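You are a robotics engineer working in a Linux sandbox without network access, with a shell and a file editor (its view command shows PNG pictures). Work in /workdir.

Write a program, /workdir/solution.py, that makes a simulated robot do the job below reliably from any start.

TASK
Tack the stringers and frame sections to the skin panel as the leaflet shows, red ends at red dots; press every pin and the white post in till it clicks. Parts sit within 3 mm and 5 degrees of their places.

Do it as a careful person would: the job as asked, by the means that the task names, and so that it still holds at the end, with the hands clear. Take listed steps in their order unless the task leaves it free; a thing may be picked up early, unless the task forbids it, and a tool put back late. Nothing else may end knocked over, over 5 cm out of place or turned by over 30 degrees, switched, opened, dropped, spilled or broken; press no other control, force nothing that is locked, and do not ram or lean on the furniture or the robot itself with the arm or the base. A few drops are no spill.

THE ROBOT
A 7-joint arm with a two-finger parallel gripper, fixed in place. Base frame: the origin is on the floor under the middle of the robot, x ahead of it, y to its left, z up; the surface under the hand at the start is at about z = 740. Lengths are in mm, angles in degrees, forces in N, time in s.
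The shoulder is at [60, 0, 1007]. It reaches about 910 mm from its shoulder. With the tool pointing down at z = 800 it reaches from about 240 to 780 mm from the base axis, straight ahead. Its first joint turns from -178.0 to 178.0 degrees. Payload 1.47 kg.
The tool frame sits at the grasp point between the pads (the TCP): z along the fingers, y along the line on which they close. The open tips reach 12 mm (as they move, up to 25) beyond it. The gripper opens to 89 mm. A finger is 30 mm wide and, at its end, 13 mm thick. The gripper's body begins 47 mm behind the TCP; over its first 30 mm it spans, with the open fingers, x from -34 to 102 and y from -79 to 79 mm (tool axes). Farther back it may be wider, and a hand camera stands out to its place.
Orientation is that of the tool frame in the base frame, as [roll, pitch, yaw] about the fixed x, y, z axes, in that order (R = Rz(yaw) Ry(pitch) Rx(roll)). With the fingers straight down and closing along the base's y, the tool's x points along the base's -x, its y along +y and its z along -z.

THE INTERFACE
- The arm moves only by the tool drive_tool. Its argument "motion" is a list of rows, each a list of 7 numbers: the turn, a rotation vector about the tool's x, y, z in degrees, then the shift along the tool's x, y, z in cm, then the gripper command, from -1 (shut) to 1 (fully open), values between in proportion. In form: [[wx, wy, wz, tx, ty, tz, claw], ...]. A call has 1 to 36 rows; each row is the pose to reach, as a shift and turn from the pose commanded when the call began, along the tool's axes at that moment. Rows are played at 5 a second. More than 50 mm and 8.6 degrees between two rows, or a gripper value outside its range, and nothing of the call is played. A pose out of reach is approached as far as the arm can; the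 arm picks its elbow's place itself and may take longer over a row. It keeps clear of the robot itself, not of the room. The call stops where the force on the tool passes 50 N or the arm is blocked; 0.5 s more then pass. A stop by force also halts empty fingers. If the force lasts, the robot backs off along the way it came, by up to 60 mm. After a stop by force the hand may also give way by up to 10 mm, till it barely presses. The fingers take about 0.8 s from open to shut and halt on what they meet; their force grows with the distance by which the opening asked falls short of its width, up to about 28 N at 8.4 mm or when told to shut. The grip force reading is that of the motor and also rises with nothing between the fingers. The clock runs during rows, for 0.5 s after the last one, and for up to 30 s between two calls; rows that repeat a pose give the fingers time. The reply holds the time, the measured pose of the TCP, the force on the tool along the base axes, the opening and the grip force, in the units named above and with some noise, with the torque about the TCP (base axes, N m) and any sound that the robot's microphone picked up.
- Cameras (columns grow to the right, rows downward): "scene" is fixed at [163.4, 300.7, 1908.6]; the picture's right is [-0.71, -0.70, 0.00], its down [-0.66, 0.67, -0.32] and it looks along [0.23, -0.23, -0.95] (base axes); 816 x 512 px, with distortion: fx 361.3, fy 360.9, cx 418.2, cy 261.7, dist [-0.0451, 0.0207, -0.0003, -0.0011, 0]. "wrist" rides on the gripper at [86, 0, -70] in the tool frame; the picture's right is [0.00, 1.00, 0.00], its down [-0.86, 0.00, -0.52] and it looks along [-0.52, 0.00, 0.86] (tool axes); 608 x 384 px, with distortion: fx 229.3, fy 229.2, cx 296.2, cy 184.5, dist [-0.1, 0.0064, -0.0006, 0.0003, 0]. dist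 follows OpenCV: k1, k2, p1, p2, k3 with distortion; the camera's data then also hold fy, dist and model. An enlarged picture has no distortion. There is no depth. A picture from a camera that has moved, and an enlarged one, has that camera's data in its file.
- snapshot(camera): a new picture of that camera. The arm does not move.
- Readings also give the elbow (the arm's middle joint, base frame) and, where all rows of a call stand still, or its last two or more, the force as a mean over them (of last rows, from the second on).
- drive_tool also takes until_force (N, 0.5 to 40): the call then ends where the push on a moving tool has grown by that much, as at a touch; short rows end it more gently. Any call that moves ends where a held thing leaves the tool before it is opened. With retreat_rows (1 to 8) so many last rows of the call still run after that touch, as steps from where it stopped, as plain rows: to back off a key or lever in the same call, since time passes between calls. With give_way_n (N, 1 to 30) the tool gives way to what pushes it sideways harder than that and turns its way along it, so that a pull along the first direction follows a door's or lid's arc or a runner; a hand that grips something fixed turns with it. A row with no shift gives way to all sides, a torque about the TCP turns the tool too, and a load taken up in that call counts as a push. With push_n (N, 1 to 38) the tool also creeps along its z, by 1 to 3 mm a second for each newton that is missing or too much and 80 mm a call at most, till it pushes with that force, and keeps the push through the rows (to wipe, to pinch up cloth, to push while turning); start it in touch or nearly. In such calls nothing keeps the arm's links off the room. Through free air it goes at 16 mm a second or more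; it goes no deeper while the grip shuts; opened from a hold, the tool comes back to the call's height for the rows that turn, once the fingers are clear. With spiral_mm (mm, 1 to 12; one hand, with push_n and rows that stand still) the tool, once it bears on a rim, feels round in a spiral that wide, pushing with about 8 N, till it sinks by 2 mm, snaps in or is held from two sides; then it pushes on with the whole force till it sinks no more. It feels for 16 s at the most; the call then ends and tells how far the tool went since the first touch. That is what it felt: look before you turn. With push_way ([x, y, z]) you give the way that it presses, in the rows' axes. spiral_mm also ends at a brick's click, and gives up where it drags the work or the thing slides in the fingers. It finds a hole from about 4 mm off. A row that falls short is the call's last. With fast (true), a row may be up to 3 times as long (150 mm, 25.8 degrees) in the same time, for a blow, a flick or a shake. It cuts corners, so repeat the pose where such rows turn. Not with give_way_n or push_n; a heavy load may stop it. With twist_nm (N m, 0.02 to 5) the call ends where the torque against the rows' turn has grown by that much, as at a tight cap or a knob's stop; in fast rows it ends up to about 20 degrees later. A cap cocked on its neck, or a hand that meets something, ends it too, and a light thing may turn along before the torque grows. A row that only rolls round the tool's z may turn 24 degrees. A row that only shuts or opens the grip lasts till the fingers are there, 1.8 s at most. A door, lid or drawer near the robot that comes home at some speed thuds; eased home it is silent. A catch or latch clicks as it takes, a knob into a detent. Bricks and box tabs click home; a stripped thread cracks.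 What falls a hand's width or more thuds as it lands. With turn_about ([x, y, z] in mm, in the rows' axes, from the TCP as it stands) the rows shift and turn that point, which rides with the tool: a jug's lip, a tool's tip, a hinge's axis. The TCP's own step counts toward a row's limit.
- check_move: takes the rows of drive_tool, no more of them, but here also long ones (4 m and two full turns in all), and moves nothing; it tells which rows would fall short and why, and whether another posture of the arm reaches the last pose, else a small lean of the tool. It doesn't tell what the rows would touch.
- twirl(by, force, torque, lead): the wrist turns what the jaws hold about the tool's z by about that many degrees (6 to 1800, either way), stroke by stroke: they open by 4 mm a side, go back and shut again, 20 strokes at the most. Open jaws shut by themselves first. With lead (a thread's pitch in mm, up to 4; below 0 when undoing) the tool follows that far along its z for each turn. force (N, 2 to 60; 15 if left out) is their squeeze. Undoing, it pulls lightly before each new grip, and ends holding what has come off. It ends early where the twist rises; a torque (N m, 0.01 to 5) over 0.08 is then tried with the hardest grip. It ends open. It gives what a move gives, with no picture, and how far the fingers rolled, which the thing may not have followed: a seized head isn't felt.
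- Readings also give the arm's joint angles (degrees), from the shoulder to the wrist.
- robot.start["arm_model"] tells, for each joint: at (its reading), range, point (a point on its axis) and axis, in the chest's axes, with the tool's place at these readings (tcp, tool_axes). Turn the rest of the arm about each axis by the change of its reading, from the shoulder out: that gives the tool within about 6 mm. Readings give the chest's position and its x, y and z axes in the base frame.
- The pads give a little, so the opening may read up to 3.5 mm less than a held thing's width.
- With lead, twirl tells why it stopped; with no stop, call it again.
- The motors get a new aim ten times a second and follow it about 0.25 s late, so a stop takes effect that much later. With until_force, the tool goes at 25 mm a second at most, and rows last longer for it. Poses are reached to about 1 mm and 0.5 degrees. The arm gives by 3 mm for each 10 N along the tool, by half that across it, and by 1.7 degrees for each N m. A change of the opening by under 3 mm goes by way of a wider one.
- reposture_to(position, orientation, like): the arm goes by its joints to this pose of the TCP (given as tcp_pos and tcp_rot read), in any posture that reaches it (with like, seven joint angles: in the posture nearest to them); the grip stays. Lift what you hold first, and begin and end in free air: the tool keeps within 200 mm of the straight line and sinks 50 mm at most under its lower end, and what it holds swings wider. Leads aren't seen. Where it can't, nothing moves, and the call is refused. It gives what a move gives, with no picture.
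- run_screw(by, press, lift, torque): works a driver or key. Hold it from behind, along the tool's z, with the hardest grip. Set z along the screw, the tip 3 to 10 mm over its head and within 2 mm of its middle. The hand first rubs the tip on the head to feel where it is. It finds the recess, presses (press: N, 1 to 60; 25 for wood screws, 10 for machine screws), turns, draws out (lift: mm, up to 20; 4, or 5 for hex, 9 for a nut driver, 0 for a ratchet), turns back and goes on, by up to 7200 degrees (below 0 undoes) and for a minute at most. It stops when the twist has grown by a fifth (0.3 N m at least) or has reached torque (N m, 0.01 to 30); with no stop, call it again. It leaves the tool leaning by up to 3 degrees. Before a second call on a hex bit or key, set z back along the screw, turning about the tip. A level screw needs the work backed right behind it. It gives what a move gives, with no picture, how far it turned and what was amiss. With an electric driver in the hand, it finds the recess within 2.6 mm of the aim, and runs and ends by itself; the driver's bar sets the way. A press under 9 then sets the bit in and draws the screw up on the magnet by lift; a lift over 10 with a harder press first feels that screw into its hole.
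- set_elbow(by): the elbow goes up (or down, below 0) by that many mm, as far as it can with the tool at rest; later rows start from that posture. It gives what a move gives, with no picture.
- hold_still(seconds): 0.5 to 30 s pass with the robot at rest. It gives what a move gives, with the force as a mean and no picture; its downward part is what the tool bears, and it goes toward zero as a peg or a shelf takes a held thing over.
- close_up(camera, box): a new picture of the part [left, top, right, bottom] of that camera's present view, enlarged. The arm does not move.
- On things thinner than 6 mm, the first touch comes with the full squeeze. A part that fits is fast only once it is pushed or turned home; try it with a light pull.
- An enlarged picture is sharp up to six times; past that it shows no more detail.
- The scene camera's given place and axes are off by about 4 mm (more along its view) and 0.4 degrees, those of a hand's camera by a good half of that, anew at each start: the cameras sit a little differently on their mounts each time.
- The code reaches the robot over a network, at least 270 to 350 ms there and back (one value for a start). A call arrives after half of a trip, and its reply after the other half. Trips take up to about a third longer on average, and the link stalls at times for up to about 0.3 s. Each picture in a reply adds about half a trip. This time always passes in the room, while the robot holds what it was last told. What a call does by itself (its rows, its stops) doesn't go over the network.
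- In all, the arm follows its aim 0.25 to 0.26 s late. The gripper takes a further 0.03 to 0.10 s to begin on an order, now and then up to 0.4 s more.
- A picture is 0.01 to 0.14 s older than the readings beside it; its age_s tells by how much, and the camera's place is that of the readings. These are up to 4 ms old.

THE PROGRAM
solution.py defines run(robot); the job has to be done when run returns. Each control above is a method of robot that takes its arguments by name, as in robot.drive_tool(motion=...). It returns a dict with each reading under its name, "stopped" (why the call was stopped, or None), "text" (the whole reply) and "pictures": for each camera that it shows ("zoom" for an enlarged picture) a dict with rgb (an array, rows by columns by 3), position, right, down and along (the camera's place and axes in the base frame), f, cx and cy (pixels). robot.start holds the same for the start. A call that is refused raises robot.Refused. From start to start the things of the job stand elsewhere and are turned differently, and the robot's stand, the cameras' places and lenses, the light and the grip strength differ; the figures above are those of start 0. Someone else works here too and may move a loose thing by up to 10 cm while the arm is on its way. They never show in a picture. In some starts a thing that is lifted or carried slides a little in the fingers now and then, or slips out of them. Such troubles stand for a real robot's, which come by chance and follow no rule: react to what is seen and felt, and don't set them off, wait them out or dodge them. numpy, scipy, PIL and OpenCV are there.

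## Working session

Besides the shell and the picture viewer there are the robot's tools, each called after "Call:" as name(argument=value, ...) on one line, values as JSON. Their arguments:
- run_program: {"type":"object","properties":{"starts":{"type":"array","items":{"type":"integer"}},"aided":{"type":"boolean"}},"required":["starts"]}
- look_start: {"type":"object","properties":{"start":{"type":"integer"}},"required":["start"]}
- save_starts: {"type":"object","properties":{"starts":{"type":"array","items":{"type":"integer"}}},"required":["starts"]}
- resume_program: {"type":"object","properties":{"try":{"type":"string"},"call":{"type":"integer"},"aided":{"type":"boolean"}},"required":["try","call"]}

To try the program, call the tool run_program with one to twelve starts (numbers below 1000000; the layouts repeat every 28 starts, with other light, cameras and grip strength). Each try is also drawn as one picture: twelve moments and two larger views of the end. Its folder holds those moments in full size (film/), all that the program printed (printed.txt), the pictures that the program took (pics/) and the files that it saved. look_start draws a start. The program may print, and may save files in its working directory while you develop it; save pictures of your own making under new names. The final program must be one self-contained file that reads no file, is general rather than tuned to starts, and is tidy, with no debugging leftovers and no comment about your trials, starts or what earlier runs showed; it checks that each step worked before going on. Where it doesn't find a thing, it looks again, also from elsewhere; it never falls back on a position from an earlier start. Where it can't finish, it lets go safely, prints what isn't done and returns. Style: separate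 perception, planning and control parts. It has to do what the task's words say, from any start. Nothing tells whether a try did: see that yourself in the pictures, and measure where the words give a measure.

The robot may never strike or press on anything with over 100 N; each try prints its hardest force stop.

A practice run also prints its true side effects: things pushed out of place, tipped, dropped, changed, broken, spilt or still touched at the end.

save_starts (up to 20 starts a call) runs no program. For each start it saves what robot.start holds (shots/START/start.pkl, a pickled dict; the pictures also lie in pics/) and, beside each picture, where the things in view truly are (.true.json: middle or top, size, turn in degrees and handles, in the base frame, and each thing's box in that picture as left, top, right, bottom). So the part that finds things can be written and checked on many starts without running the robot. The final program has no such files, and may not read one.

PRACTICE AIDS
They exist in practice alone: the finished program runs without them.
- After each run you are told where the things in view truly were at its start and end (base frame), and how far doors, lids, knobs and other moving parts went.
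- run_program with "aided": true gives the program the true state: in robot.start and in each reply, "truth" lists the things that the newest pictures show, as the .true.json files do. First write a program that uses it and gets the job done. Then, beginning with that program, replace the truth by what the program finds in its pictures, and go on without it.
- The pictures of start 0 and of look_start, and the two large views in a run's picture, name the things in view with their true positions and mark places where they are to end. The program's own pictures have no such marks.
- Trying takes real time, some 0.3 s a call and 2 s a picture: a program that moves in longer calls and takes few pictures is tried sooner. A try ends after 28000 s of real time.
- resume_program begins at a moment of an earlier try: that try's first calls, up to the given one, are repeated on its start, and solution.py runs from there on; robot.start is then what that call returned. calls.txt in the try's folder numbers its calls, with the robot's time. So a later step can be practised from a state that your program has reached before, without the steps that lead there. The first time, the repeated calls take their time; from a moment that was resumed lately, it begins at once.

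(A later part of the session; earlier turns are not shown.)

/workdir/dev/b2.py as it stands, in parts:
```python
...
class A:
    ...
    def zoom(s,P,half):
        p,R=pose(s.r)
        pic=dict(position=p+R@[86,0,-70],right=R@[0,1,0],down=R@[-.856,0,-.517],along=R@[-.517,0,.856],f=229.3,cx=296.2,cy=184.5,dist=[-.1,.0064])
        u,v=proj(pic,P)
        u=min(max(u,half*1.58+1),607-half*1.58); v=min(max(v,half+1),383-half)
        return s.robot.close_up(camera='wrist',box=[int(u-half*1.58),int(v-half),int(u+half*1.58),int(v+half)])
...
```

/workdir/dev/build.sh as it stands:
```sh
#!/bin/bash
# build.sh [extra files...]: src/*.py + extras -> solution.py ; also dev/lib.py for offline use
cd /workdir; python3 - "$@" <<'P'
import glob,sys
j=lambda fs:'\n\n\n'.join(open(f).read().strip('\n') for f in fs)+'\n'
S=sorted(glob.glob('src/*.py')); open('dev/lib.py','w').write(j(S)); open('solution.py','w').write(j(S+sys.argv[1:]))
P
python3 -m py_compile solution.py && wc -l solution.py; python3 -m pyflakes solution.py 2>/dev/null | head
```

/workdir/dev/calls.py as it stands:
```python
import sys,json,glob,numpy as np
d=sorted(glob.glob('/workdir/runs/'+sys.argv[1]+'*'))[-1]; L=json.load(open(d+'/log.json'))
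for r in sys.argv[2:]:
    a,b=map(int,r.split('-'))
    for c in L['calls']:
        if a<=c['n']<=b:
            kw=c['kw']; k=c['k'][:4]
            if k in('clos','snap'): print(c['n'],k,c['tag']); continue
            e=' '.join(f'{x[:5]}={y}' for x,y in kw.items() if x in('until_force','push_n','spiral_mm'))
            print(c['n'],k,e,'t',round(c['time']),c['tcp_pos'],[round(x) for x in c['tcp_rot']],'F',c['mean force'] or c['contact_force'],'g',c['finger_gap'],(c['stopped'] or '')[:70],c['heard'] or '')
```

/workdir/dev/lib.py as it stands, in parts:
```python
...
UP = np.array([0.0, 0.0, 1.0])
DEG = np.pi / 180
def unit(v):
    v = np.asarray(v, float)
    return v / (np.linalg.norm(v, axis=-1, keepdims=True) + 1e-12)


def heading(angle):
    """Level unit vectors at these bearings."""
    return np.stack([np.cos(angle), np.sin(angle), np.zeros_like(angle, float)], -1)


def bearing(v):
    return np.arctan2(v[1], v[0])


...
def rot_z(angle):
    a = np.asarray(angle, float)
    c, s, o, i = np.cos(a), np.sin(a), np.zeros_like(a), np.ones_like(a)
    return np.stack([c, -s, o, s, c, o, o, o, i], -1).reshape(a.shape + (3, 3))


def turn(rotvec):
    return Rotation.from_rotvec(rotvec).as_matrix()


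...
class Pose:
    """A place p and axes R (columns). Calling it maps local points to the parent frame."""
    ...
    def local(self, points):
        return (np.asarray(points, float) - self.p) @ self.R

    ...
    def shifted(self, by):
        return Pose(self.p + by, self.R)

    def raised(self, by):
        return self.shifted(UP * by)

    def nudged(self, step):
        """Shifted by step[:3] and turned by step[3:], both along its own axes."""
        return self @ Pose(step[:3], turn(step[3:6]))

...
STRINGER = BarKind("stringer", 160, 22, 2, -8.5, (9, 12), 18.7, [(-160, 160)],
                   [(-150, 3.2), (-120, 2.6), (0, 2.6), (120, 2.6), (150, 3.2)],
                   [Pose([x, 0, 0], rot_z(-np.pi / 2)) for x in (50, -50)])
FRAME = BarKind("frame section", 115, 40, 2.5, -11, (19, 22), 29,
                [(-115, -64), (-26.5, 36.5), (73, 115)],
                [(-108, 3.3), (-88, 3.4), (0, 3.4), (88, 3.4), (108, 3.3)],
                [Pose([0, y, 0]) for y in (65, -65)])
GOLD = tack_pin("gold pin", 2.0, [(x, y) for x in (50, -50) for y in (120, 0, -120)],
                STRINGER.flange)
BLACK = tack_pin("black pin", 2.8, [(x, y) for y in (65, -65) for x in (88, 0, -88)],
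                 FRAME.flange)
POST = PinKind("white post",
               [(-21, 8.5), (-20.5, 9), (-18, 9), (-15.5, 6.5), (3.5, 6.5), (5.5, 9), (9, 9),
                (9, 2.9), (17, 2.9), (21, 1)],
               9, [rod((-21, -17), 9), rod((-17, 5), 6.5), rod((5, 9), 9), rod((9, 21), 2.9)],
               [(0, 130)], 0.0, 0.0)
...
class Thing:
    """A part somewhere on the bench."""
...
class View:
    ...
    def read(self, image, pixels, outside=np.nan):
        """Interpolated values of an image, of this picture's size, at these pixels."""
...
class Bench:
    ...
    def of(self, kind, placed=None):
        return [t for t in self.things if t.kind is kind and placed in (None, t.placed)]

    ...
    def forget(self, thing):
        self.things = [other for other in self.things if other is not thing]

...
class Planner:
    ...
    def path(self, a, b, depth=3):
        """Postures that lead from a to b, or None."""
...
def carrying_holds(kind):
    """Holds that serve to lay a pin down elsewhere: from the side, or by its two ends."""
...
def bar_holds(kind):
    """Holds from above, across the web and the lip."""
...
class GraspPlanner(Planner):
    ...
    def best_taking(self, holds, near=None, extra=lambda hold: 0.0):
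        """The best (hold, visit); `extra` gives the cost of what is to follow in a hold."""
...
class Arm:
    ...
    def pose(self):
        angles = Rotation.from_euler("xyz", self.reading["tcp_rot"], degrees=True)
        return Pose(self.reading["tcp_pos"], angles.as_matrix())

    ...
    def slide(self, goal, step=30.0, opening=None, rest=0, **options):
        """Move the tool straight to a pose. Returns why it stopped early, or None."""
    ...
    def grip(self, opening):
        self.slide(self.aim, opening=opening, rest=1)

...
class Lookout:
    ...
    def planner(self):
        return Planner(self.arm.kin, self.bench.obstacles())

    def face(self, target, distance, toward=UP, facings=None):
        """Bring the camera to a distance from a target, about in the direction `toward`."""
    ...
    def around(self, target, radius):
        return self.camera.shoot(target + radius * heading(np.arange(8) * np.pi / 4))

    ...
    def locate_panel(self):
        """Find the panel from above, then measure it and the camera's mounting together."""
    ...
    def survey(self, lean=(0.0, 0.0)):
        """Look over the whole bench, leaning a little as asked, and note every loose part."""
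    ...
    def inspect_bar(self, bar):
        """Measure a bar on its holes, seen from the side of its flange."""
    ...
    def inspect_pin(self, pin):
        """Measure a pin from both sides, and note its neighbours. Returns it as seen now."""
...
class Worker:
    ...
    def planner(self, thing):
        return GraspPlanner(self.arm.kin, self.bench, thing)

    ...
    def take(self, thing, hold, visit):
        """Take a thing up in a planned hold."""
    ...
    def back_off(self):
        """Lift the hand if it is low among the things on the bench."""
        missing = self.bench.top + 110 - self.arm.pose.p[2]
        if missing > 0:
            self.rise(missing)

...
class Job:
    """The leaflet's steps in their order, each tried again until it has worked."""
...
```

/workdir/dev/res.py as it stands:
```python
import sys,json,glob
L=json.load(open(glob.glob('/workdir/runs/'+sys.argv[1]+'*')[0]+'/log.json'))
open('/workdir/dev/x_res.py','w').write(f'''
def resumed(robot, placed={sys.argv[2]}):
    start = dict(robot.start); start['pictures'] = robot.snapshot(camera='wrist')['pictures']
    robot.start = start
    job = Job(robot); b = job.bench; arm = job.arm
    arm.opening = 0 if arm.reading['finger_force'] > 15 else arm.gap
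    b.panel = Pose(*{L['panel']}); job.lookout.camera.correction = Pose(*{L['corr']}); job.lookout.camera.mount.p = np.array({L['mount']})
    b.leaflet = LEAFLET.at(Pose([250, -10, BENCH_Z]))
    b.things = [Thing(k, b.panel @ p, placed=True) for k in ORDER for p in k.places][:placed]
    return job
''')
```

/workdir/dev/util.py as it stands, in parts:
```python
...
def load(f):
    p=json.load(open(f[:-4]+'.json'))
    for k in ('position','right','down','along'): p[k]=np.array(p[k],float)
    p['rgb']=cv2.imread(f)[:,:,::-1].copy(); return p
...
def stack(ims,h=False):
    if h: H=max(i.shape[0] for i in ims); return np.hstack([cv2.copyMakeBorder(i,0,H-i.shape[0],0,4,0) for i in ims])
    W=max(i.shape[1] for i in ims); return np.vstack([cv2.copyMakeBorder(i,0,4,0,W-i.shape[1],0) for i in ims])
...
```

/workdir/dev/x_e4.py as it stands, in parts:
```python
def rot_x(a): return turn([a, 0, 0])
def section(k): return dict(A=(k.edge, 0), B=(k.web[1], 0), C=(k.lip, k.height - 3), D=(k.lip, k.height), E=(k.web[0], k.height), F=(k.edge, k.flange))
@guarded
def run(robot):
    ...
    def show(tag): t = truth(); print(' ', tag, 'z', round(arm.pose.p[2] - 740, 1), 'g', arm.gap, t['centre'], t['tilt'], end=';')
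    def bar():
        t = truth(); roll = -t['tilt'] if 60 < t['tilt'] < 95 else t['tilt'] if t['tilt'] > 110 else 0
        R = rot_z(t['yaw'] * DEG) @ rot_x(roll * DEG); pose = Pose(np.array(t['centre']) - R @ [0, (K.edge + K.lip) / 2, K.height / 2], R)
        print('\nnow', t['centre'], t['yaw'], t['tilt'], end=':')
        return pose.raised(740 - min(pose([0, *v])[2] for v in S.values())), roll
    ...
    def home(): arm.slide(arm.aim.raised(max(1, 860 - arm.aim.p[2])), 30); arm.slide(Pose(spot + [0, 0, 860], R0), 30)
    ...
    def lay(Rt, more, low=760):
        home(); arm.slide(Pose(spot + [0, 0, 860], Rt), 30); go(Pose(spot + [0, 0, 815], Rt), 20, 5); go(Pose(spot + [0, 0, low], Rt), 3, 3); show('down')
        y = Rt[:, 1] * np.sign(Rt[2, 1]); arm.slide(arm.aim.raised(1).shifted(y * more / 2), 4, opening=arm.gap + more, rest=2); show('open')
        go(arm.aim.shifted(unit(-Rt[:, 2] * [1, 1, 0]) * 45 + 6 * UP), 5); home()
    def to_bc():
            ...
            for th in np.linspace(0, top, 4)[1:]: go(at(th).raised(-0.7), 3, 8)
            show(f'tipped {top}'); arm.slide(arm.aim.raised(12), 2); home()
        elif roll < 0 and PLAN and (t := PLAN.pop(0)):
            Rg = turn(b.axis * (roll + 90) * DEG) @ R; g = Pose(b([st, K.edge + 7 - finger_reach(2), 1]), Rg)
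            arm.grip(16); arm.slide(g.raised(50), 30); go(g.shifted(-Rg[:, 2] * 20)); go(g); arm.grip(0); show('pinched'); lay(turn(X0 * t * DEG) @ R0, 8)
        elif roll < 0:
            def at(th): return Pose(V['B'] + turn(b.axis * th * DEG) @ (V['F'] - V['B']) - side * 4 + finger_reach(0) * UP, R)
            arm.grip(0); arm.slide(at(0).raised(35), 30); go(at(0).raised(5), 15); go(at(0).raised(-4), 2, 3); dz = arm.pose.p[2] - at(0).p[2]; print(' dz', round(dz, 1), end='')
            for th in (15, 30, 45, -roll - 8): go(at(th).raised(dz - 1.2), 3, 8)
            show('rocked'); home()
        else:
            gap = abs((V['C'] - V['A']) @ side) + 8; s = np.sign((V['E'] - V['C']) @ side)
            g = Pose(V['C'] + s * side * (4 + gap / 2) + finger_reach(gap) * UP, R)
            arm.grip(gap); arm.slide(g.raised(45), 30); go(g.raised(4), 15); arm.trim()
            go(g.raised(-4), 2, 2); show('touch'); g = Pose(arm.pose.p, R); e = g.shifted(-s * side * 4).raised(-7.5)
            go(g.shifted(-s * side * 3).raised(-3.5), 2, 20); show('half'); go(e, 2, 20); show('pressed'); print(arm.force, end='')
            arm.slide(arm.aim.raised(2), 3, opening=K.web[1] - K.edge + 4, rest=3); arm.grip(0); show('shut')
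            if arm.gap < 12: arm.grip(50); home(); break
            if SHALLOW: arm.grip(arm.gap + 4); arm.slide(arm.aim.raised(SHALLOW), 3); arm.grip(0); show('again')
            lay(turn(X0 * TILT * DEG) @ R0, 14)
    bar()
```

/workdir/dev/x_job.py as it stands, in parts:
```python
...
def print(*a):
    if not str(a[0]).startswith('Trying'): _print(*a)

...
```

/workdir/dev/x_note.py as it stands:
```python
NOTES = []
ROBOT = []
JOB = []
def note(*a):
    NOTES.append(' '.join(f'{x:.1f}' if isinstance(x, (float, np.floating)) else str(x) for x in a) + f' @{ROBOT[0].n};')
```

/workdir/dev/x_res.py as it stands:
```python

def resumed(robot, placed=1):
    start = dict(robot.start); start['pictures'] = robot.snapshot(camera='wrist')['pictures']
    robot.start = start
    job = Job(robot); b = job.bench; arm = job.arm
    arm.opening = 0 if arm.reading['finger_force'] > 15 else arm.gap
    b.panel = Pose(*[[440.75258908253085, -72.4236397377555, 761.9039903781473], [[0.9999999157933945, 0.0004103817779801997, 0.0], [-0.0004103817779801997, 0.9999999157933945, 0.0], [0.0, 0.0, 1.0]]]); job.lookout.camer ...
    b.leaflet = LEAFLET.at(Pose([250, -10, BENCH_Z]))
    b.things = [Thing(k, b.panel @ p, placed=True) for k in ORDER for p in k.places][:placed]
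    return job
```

```bash
cd /workdir && python3 - <<'P'
s=open('dev/x_e4.py').read()
s=s.replace("(4 + gap / 2)","(5.5 + gap / 2)").replace("e = g.shifted(-s * side * 4).raised(-7.5)","e = g.shifted(-s * side * 2.5).raised(-7.5)").replace("g.shifted(-s * side * 3).raised(-3.5)","g.shifted(-s * side * 0.5).raised(-4)").replace("; show('half')","")
s=s.replace("lay(turn(X0 * TILT * DEG) @ R0, 14)","lay(turn(X0 * TILT * DEG) @ R0, 5)").replace("arm.aim.raised(1).shifted(y * more / 2)","arm.aim.raised(1 + more / 2)").replace("* 45 + 6 * UP), 5); home()","* 50 + 2 * UP), 5); show('away'); home()")
s=s.replace("rot_z(t['yaw'] * DEG)","rot_z((t['yaw'] + 90 * (K is FRAME)) * DEG)").replace("; print(arm.force, end='')","")
s=s.replace("C=(k.lip, k.height - 3)","C=(k.lip, k.height - 2)")
open('dev/x_e4.py','w').write(s)
P
cat > dev/x_p.py <<'P'
KIND = STRINGER; SPOT = (470, 205, 0); AXIS = 0; HELD = False; ANGLES = [60]; PLAN = [-58, -58, 0]; CYCLES = 6; LOOKS = (); SHALLOW = 0; TILT = 48
P
dev/build.sh dev/x_log.py dev/x_note.py dev/x_res.py dev/x_p.py dev/x_e4.py; python3 dev/calls.py 021_start0 400-403
```

```text
2244 solution.py
400 driv until=4 t 707 [475.6, -365.4, 773.6] [180, 0, 0] F [0.4, 0.3, 0.9] g 30.7  
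401 driv  t 709 [475.6, -365.5, 774.4] [180, 0, 0] F [-0.49, -0.21, 1.01] g 9.5  
402 driv  t 710 [475.5, -365.0, 829.4] [180, 0, 0] F [-0.3, 0.8, -1.2] g 9.5  
403 repo  t 713 [440.9, -113.8, 851.9] [180, 0, 0] F [-0.6, -0.6, -1.0] g 9.5  
```

Call:
resume_program(try="036_start0", call=224, aided=true)

```text
start 0: the program ran to its end; ended at 512 s after 104 calls; force stops 0; side effects: none; picture: runs/038_start0/film.png
truly, at the start (base frame, mm): stringer middle [451.0, 167.0, 751.0], turned 0.0 degrees; frame section middle [476.0, -309.0, 760.0], turned -90.0 degrees; stringer middle [449.0, 230.0, 751.0], turned 1.0 degrees; frame section middle [476.0, -381.0, 760.0], turned -90.0 degrees; gold tack pin middle [277.0, 263.0, 746.0], turned 118.0 degrees; gold tack pin middle [353.0, 345.0, 746.0], turned 118.0 degrees; gold tack pin middle [303.0, 376.0, 746.0], turned 17.0 degrees; gold tack pin middle [393.0, 411.0, 746.0], turned 22.0 degrees; gold tack pin middle [574.0, 378.0, 746.0], turned -160.0 degrees; gold tack pin middle [262.0, 351.0, 746.0], turned -132.0 degrees; black tack pin middle [375.0, -495.0, 746.0], turned 63.0 degrees; black tack pin middle [281.0, -264.0, 746.0], turned -137.0 degrees; black tack pin middle [692.0, -465.0, 746.0], turned 128.0 degrees; black tack pin middle [666.0, -324.0, 746.0], turned 35.0 degrees; black tack pin middle [666.0, -530.0, 746.0], turned 47.0 degrees; black tack pin middle [408.0, -593.0, 746.0], turned 164.0 degrees
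truly, at the end (base frame, mm): stringer middle [495.0, -73.0, 773.0], turned -90.0 degrees; frame section middle [476.0, -309.0, 760.0], turned -90.0 degrees; stringer middle [470.0, 183.0, 751.0], turned 0.0 degrees; frame section middle [476.0, -381.0, 760.0], turned -90.0 degrees; gold tack pin middle [277.0, 263.0, 746.0], turned 118.0 degrees; gold tack pin middle [353.0, 345.0, 746.0], turned 118.0 degrees; gold tack pin middle [303.0, 376.0, 746.0], turned 17.0 degrees; gold tack pin middle [393.0, 411.0, 746.0], turned 22.0 degrees; gold tack pin middle [574.0, 378.0, 746.0], turned -160.0 degrees; gold tack pin middle [262.0, 351.0, 746.0], turned -132.0 degrees; black tack pin middle [375.0, -495.0, 746.0], turned 63.0 degrees; black tack pin middle [281.0, -264.0, 746.0], turned -137.0 degrees; black tack pin middle [692.0, -465.0, 746.0], turned 128.0 degrees; black tack pin middle [666.0, -324.0, 746.0], turned 35.0 degrees; black tack pin middle [666.0, -530.0, 746.0], turned 47.0 degrees; black tack pin middle [408.0, -593.0, 746.0], turned 164.0 degrees

now [471.0, 203.0, 744.0] 1.0 133:  touch z 31.2 g 41.9 [471.0, 203.0, 744.0] 133;  pressed z 25.9 g 41.9 [472.0, 199.0, 751.0] 180;  shut z 27.9 g 21.1 [472.0, 208.0, 751.0] 179;  down z 31.6 g 21.1 [470.0, 215.0, 758.0] 131;  open z 34.6 g 26.0 [470.0, 216.0, 757.0] 131;  away z 38.0 g 25.9 [470.0, 199.0, 750.0] 73;
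now [470.0, 199.0, 750.0] 1.0 73:  pinched z 36.5 g 2.6 [470.0, 198.0, 750.0] 73;  down z 40.4 g 2.6 [471.0, 183.0, 756.0] 148;  open z 45.9 g 10.8 [470.0, 167.0, 750.0] 73;  away z 48.4 g 10.8 [470.0, 167.0, 750.0] 73;
now [470.0, 167.0, 750.0] -1.0 73:  pinched z 37.1 g 2.9 [470.0, 167.0, 750.0] 72;  down z 41.1 g 2.9 [470.0, 184.0, 756.0] 148;  open z 46.1 g 10.7 [470.0, 186.0, 757.0] 142;  away z 47.6 g 10.7 [470.0, 208.0, 744.0] 133;
now [470.0, 208.0, 744.0] -1.0 133:  touch z 31.0 g 42.1 [470.0, 208.0, 744.0] 133;  pressed z 25.6 g 42.3 [470.0, 205.0, 751.0] 180;  shut z 27.8 g 20.4 [471.0, 212.0, 751.0] 180;  down z 31.6 g 20.4 [469.0, 215.0, 758.0] 131;  open z 34.8 g 25.9 [469.0, 216.0, 757.0] 131;  away z 38.5 g 25.6 [469.0, 200.0, 750.0] 73;
now [469.0, 200.0, 750.0] 0.0 73: dz -0.6  rocked z 28.3 g 0.0 [470.0, 183.0, 751.0] 0;
now [470.0, 183.0, 751.0] 0.0 0:
now [470.0, 183.0, 751.0] 0.0 0:wall 234 cpu 1 refused 0
```

```bash
cd /workdir; python3 dev/res.py 021_start0 9; cat > dev/x_p.py <<'P'
KIND = FRAME; SPOT = (476, -385, 0); AXIS = 0; HELD = True; ANGLES = [55]; PLAN = [-58, -58, 0]; CYCLES = 7; LOOKS = (1, 2, 3); SHALLOW = 0; TILT = 45
P
sed -i 's/go(Pose(spot + \[0, 0, 815\], Rt), 20, 5)/go(Pose(spot + [0, 0, 825], Rt), 20, 5)/' dev/x_e4.py; dev/build.sh dev/x_log.py dev/x_note.py dev/x_res.py dev/x_p.py dev/x_e4.py
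```

```text
2244 solution.py
```

Call:
resume_program(try="021_start0", call=402, aided=true)

```text
start 0: the program ran to its end; ended at 849 s after 99 calls; force stops 0; side effects: skin gold4 on the floor; picture: runs/039_start0/film.png
truly, at the start (base frame, mm): stringer middle [451.0, 167.0, 751.0], turned 0.0 degrees; frame section middle [476.0, -309.0, 760.0], turned -90.0 degrees; stringer middle [449.0, 230.0, 751.0], turned 1.0 degrees; frame section middle [476.0, -381.0, 760.0], turned -90.0 degrees; gold tack pin middle [277.0, 263.0, 746.0], turned 118.0 degrees; gold tack pin middle [353.0, 345.0, 746.0], turned 118.0 degrees; gold tack pin middle [303.0, 376.0, 746.0], turned 17.0 degrees; gold tack pin middle [393.0, 411.0, 746.0], turned 22.0 degrees; gold tack pin middle [574.0, 378.0, 746.0], turned -160.0 degrees; gold tack pin middle [262.0, 351.0, 746.0], turned -132.0 degrees; black tack pin middle [375.0, -495.0, 746.0], turned 63.0 degrees; black tack pin middle [281.0, -264.0, 746.0], turned -137.0 degrees; black tack pin middle [692.0, -465.0, 746.0], turned 128.0 degrees; black tack pin middle [666.0, -324.0, 746.0], turned 35.0 degrees; black tack pin middle [666.0, -530.0, 746.0], turned 47.0 degrees; black tack pin middle [408.0, -593.0, 746.0], turned 164.0 degrees
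truly, at the end (base frame, mm): stringer middle [495.0, -73.0, 773.0], turned -90.0 degrees; frame section middle [441.0, 1.0, 782.0], turned -90.0 degrees; stringer middle [395.0, -73.0, 773.0], turned -90.0 degrees; frame section middle [471.0, -419.0, 765.0], turned 90.0 degrees; gold tack pin middle [491.0, -73.0, 775.0], turned 121.0 degrees; gold tack pin middle [391.0, -193.0, 775.0], turned 135.0 degrees; gold tack pin middle [391.0, 47.0, 775.0], turned 48.0 degrees; gold tack pin middle [491.0, 47.0, 775.0], turned 58.0 degrees; gold tack pin middle [491.0, -193.0, 775.0], turned 98.0 degrees; black tack pin middle [375.0, -495.0, 746.0], turned 63.0 degrees; black tack pin middle [281.0, -264.0, 746.0], turned -137.0 degrees; black tack pin middle [692.0, -465.0, 746.0], turned 128.0 degrees; black tack pin middle [666.0, -324.0, 746.0], turned 35.0 degrees; black tack pin middle [408.0, -593.0, 746.0], turned 164.0 degrees; white cable post middle [635.0, -265.0, 749.0], turned 164.0 degrees; blue tape middle [821.0, -573.0, 752.0], turned -90.0 degrees

now [477.0, -400.0, 760.0] -90.0 0:  tipped 55 z 41.5 g 0.0 [477.0, -400.0, 760.0] 0;
now [477.0, -400.0, 760.0] -90.0 0:  tipped 55 z 40.7 g 0.0 [477.0, -400.0, 760.0] 0;
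now [477.0, -400.0, 760.0] -90.0 0:  tipped 55 z 40.5 g 0.0 [477.0, -400.0, 760.0] 0;
now [477.0, -400.0, 760.0] -90.0 0:  tipped 55 z 41.3 g 0.0 [477.0, -400.0, 760.0] 0;
now [477.0, -400.0, 760.0] -90.0 0:  tipped 55 z 40.8 g 0.0 [477.0, -370.0, 756.0] 79;
now [477.0, -370.0, 756.0] -90.0 79:  pinched z 49.3 g 2.8 [477.0, -371.0, 757.0] 78;  down z 63.2 g 2.6 [471.0, -408.0, 768.0] 148;  open z 67.9 g 10.7 [471.0, -419.0, 765.0] 107;  away z 70.0 g 10.7 [471.0, -419.0, 765.0] 107;
now [471.0, -419.0, 765.0] 90.0 107:  tipped 55 z 42.3 g 0.0 [471.0, -419.0, 765.0] 107;
now [471.0, -419.0, 765.0] 90.0 107:wall 189 cpu 1 refused 0
```

```bash
cd /workdir && python3 - <<'P'
import json,glob
d=glob.glob('runs/039*')[0]; L=json.load(open(d+'/log.json'))
for p in L['pics']:
    if p['tag']=='truth':
        t=[t for t in p['truth'] if t['name']=='frame section' and t['centre'][1]<-200][0]
        if t['tilt']>10: print(p['n'],t['tilt'],round(p['pos'][2]),end=' | ')
    else: print('pic',p['n'],end=' ')
print(t)
P
cat > dev/x_p.py <<'P'
KIND = FRAME; SPOT = (476, -335, 0); AXIS = 0; HELD = False; ANGLES = [60]; PLAN = [-56, -56, 0]; CYCLES = 6; LOOKS = (0, 1, 2); SHALLOW = 0; TILT = 45
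P
dev/build.sh dev/x_log.py dev/x_note.py dev/x_res.py dev/x_p.py dev/x_e4.py
```

```text
pic 1 64 79 781 | 68 79 860 | 74 78 789 | 80 148 803 | 82 107 808 | 84 107 810 | 87 107 861 | 95 107 782 | 99 107 860 | {'name': 'frame section', 'centre': [471.0, -419.0, 765.0], 'size': [40.0, 230.0, 40.0], 'yaw': 90.0, 'tilt': 107, 'foot_top_z': [740.0, 790.0]}
2244 solution.py
```

Call:
resume_program(try="039_start0", call=470, aided=true)

```text
start 0: the program ran to its end; ended at 954 s after 100 calls; force stops 0; side effects: skin gold4 on the floor; picture: runs/040_start0/film.png
truly, at the start (base frame, mm): stringer middle [451.0, 167.0, 751.0], turned 0.0 degrees; frame section middle [476.0, -309.0, 760.0], turned -90.0 degrees; stringer middle [449.0, 230.0, 751.0], turned 1.0 degrees; frame section middle [476.0, -381.0, 760.0], turned -90.0 degrees; gold tack pin middle [277.0, 263.0, 746.0], turned 118.0 degrees; gold tack pin middle [353.0, 345.0, 746.0], turned 118.0 degrees; gold tack pin middle [303.0, 376.0, 746.0], turned 17.0 degrees; gold tack pin middle [393.0, 411.0, 746.0], turned 22.0 degrees; gold tack pin middle [574.0, 378.0, 746.0], turned -160.0 degrees; gold tack pin middle [262.0, 351.0, 746.0], turned -132.0 degrees; black tack pin middle [375.0, -495.0, 746.0], turned 63.0 degrees; black tack pin middle [281.0, -264.0, 746.0], turned -137.0 degrees; black tack pin middle [692.0, -465.0, 746.0], turned 128.0 degrees; black tack pin middle [666.0, -324.0, 746.0], turned 35.0 degrees; black tack pin middle [666.0, -530.0, 746.0], turned 47.0 degrees; black tack pin middle [408.0, -593.0, 746.0], turned 164.0 degrees
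truly, at the end (base frame, mm): stringer middle [495.0, -73.0, 773.0], turned -90.0 degrees; frame section middle [441.0, 1.0, 782.0], turned -90.0 degrees; stringer middle [395.0, -73.0, 773.0], turned -90.0 degrees; frame section middle [472.0, -413.0, 760.0], turned -90.0 degrees; gold tack pin middle [491.0, -73.0, 775.0], turned 121.0 degrees; gold tack pin middle [391.0, -193.0, 775.0], turned 135.0 degrees; gold tack pin middle [391.0, 47.0, 775.0], turned 48.0 degrees; gold tack pin middle [491.0, 47.0, 775.0], turned 58.0 degrees; gold tack pin middle [491.0, -193.0, 775.0], turned 98.0 degrees; black tack pin middle [375.0, -495.0, 746.0], turned 63.0 degrees; black tack pin middle [281.0, -264.0, 746.0], turned -137.0 degrees; black tack pin middle [692.0, -465.0, 746.0], turned 128.0 degrees; black tack pin middle [666.0, -324.0, 746.0], turned 35.0 degrees; black tack pin middle [666.0, -530.0, 746.0], turned 47.0 degrees; black tack pin middle [408.0, -593.0, 746.0], turned 164.0 degrees; white cable post middle [635.0, -265.0, 749.0], turned 164.0 degrees

now [477.0, -370.0, 756.0] -90.0 79:  pinched z 49.8 g 2.9 [477.0, -370.0, 757.0] 79;  down z 64.1 g 2.9 [472.0, -356.0, 768.0] 146;  open z 68.8 g 11.0 [472.0, -383.0, 756.0] 79;  away z 71.0 g 11.0 [472.0, -383.0, 756.0] 79;
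now [472.0, -383.0, 756.0] -90.0 79:  pinched z 49.7 g 3.2 [472.0, -384.0, 757.0] 78;  down z 64.2 g 2.8 [472.0, -356.0, 768.0] 146;  open z 69.7 g 10.7 [472.0, -384.0, 756.0] 79;  away z 71.6 g 10.7 [472.0, -384.0, 756.0] 79;
now [472.0, -384.0, 756.0] -90.0 79: dz -0.6  rocked z 42.2 g 0.0 [472.0, -402.0, 764.0] 29;
now [472.0, -382.0, 756.0] -90.0 79: dz -0.6  rocked z 38.8 g 0.0 [472.0, -413.0, 760.0] 0;
now [472.0, -413.0, 760.0] -90.0 0:
now [472.0, -413.0, 760.0] -90.0 0:wall 187 cpu 2 refused 0
```

```bash
cd /workdir && cat > dev/x_p.py <<'P'
KIND = FRAME; SPOT = (476, -350, 0); AXIS = 0; HELD = False; ANGLES = [60]; PLAN = [-71, -73, 0]; CYCLES = 6; LOOKS = (1,); SHALLOW = 0; TILT = 42
P
sed -i 's/for th in (15, 30, 45, -roll - 8): go(at(th).raised(dz - 1.2), 3, 8)/for th in (15, 30, 45, 58, -roll - 6): go(at(th).raised(dz - 1.2), 3, 20); print("", round(arm.pose.p[2] - at(th).p[2], 1), round(arm.force[2]), end="")/' dev/x_e4.py; dev/build.sh dev/x_log.py dev/x_note.py dev/x_res.py dev/x_p.py dev/x_e4.py
```

```text
2244 solution.py
```

Call:
resume_program(try="039_start0", call=470, aided=true)

```text
start 0: the program ran to its end; ended at 901 s after 67 calls; force stops 0; side effects: skin gold4 on the floor; picture: runs/041_start0/film.png
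truly, at the start (base frame, mm): stringer middle [451.0, 167.0, 751.0], turned 0.0 degrees; frame section middle [476.0, -309.0, 760.0], turned -90.0 degrees; stringer middle [449.0, 230.0, 751.0], turned 1.0 degrees; frame section middle [476.0, -381.0, 760.0], turned -90.0 degrees; gold tack pin middle [277.0, 263.0, 746.0], turned 118.0 degrees; gold tack pin middle [353.0, 345.0, 746.0], turned 118.0 degrees; gold tack pin middle [303.0, 376.0, 746.0], turned 17.0 degrees; gold tack pin middle [393.0, 411.0, 746.0], turned 22.0 degrees; gold tack pin middle [574.0, 378.0, 746.0], turned -160.0 degrees; gold tack pin middle [262.0, 351.0, 746.0], turned -132.0 degrees; black tack pin middle [375.0, -495.0, 746.0], turned 63.0 degrees; black tack pin middle [281.0, -264.0, 746.0], turned -137.0 degrees; black tack pin middle [692.0, -465.0, 746.0], turned 128.0 degrees; black tack pin middle [666.0, -324.0, 746.0], turned 35.0 degrees; black tack pin middle [666.0, -530.0, 746.0], turned 47.0 degrees; black tack pin middle [408.0, -593.0, 746.0], turned 164.0 degrees
truly, at the end (base frame, mm): stringer middle [495.0, -72.0, 773.0], turned -90.0 degrees; frame section middle [441.0, 1.0, 782.0], turned -90.0 degrees; stringer middle [395.0, -73.0, 773.0], turned -90.0 degrees; frame section middle [472.0, -408.0, 760.0], turned -90.0 degrees; gold tack pin middle [491.0, -73.0, 775.0], turned 121.0 degrees; gold tack pin middle [391.0, -193.0, 775.0], turned 135.0 degrees; gold tack pin middle [391.0, 47.0, 775.0], turned 48.0 degrees; gold tack pin middle [491.0, 47.0, 775.0], turned 58.0 degrees; gold tack pin middle [491.0, -193.0, 775.0], turned 79.0 degrees; black tack pin middle [375.0, -495.0, 746.0], turned 63.0 degrees; black tack pin middle [281.0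, -264.0, 746.0], turned -137.0 degrees; black tack pin middle [692.0, -465.0, 746.0], turned 128.0 degrees; black tack pin middle [666.0, -324.0, 746.0], turned 35.0 degrees; black tack pin middle [666.0, -530.0, 746.0], turned 47.0 degrees; black tack pin middle [408.0, -593.0, 746.0], turned 164.0 degrees; white cable post middle [635.0, -265.0, 749.0], turned 164.0 degrees

now [477.0, -370.0, 756.0] -90.0 79:  pinched z 50.2 g 2.8 [477.0, -370.0, 757.0] 79;  down z 66.8 g 2.8 [472.0, -380.0, 777.0] 161;  open z 72.0 g 10.7 [470.0, -385.0, 756.0] 79;  away z 77.6 g 10.7 [470.0, -385.0, 756.0] 79;
now [470.0, -385.0, 756.0] -91.0 79:  pinched z 50.2 g 3.0 [470.0, -385.0, 757.0] 79;  down z 71.7 g 3.0 [472.0, -381.0, 783.0] 163;  open z 77.0 g 10.9 [473.0, -377.0, 756.0] 79;  away z 82.5 g 10.9 [473.0, -377.0, 756.0] 79;
now [473.0, -377.0, 756.0] -90.0 79: dz -1.0 -1.5 2 -2.6 0 -2.3 -1 -1.8 -1 -1.7 2  rocked z 28.6 g 0.0 [472.0, -408.0, 760.0] 0;
now [472.0, -408.0, 760.0] -90.0 0:
now [472.0, -408.0, 760.0] -90.0 0:wall 148 cpu 1 refused 0
```

```bash
cd /workdir; python3 - <<'P'
import sys; sys.path.insert(0,'dev')
from lib import *; from util import *
rows=[]
for run,k in (('036',STRINGER),('037',STRINGER),('040',FRAME)):
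    d=glob.glob('runs/'+run+'*')[0]; L=json.load(open(d+'/log.json'))
    fs=sorted(glob.glob(d+'/pics/*zoom.png'),key=lambda f:int(f.split('/')[-1].split('_')[0])); n=sum(p['tag']=='bar' for p in L['pics']); print(len(fs),n)
    rows.append(stack([cv2.resize(cv2.imread(f),None,fx=.85,fy=.85,interpolation=cv2.INTER_AREA) for f in fs[-n:][:3]],True))
cv2.imwrite('pics/a.png',stack(rows))
P
```

```text
6 6
3 3
9 9
```

View /workdir/pics/a.png

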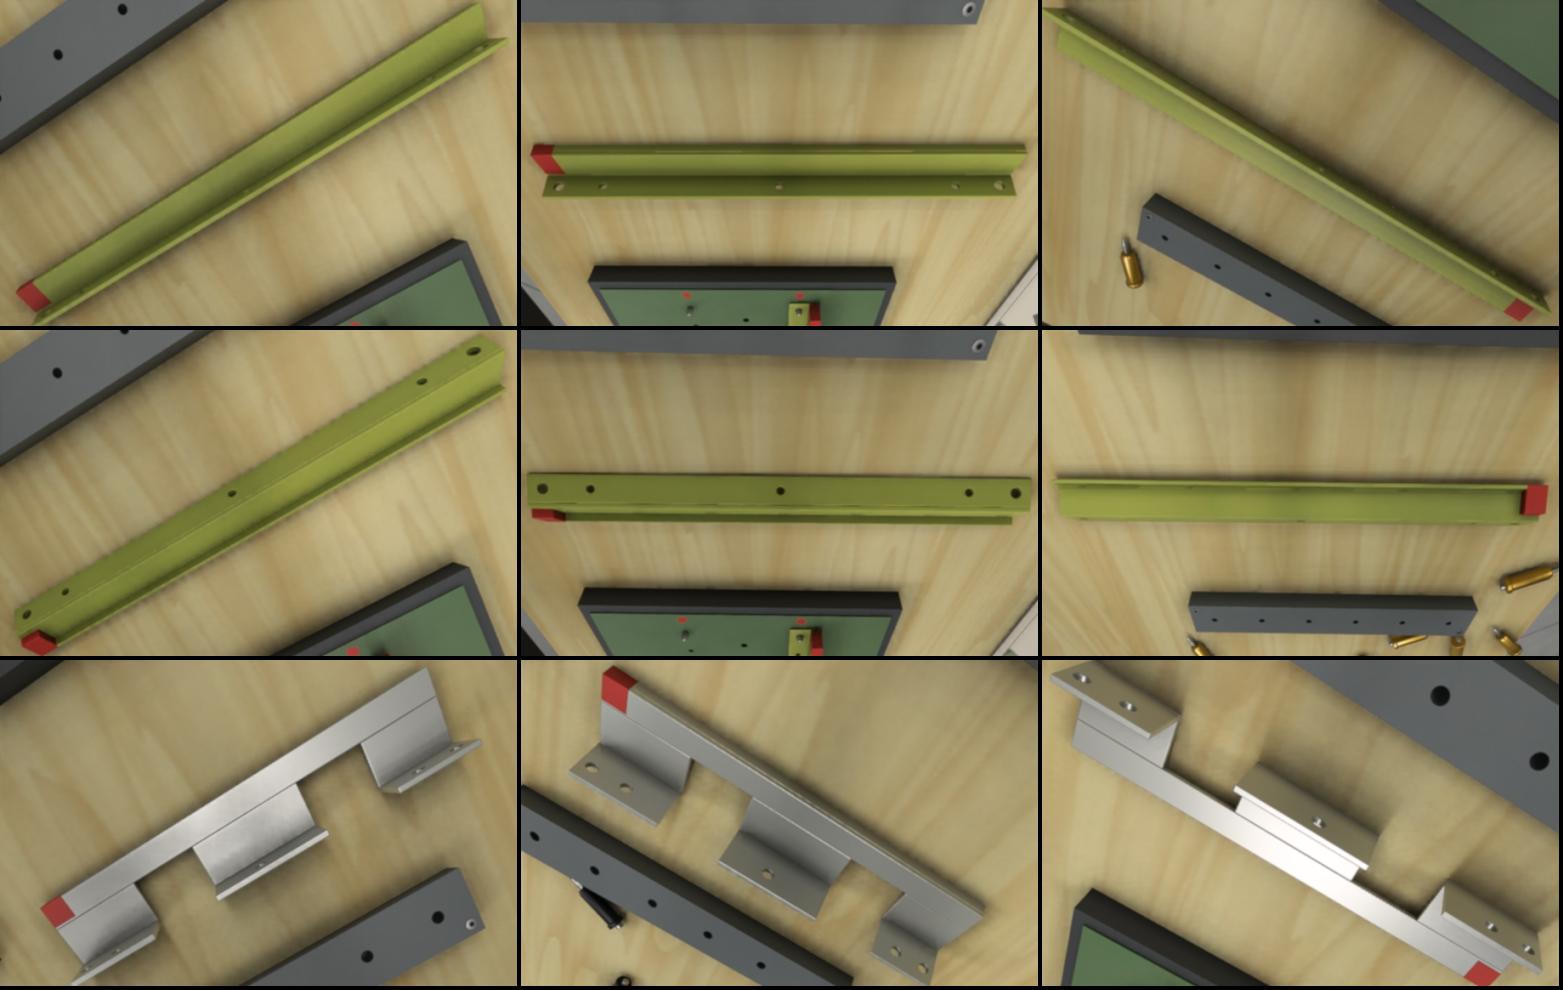

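```bash
cd /workdir && cat > dev/x_drop.py <<'P'
@guarded
def run(robot):
    ROBOT[:] = [robot]; job = Job(robot); arm, b, lo, w = job.arm, job.bench, job.lookout, job.worker
    lo.locate_panel(); lo.survey(); P = b.panel; rng = np.random.default_rng(int(abs(P.p[1]) * 1000))
    robot.log.update(mount=lo.camera.mount.p.tolist(), panel=[P.p.tolist(), P.R.tolist()], corr=[lo.camera.correction.p.tolist(), lo.camera.correction.R.tolist()], leaflet=[b.leaflet.pose.p.tolist(), b.leaflet.pose.R.tolist()])
    def shots(th, name, near):
        robot.tag = 'truth'; T = [t for t in robot.snapshot(camera='wrist')['truth'] + robot.snapshot(camera='scene')['truth'] if name in t['name']]
        others = [o.pose.p for o in b.of(th.kind) if o is not th]
        T = [t for t in T if all(np.linalg.norm(t['centre'] - p) > 25 for p in others)]
        t = min(T, key=lambda t: np.linalg.norm(t['centre'] - near)); c = np.array(t['centre']); bar = isinstance(th.kind, BarKind)
        side = heading(np.float64((t['yaw'] + 90 * (th.kind is STRINGER)) * DEG)); print(name[:5], P.local(c).round(), t['tilt'], end='; ')
        b.forget(th); robot.tag = 'case'
        for s, d, r in ((0, 380, 250 if bar else 150), (0, 290, 170), (.7, 290, 170), (-.7, 290, 170)) if bar else ((0, 380, 150), (.5, 200, 75), (-.5, 200, 75)):
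            try: lo.face(c, d, unit(UP + s * side))
            except Trouble: continue
            lo.around(c, r); robot.log['pics'][-1].update(case=t, things=[(o.kind.name, o.pose.p.tolist(), o.pose.R.tolist(), o.placed) for o in b.things])
        robot.tag = ''
        b.things.append(Thing(th.kind, Pose(c - [0, 0, 11] * np.array(bar), rot_z(bearing(side) - np.pi / 2))))
        b.things[-1].old = True
    for kind, name in ((GOLD, 'gold'), (BLACK, 'black'), (POST, 'post'), (GOLD, 'gold'), (STRINGER, 'stringer'), (FRAME, 'frame'), (STRINGER, 'stringer'), (FRAME, 'frame')):
        for th in [t for t in b.of(kind, False) if not hasattr(t, 'old')]:
            try:
                bar = isinstance(kind, BarKind)
                if bar: lo.inspect_bar(th)
                else: th = lo.inspect_pin(th)
                hold, v = w.planner(th).best_taking(bar_holds(kind) if bar else carrying_holds(kind), arm.joints)
                if hold is None: continue
                w.take(th, hold, v)
                goal = P([rng.uniform(-70, 70), rng.uniform(-120, 120), 0])
                if bar: goal = goal + (th.pose.p - goal) * rng.uniform(0, .9)
                R = turn(arm.aim.R[:, 0] * rng.choice([-1, 1]) * rng.uniform(25, 70) * DEG * bar) @ arm.aim.R
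                arm.slide(arm.aim.raised(40)); arm.slide(Pose([*goal[:2], 885 if bar else 850], rot_z(rng.uniform(-.6, .6) * bar) @ R), until_force=15)
                arm.slide(arm.aim.nudged([0, 0, -60 * bar, 0, 0, 0]), 45, opening=88, rest=3); w.held = None; arm.slide(arm.aim.raised(60))
                shots(th, name, goal); break
            except Trouble as e:
                print('T', e, end='; '); w.held = None; arm.grip(88); w.back_off()
P
dev/build.sh dev/x_log.py dev/x_note.py dev/x_drop.py
```

```text
2200 solution.py
```

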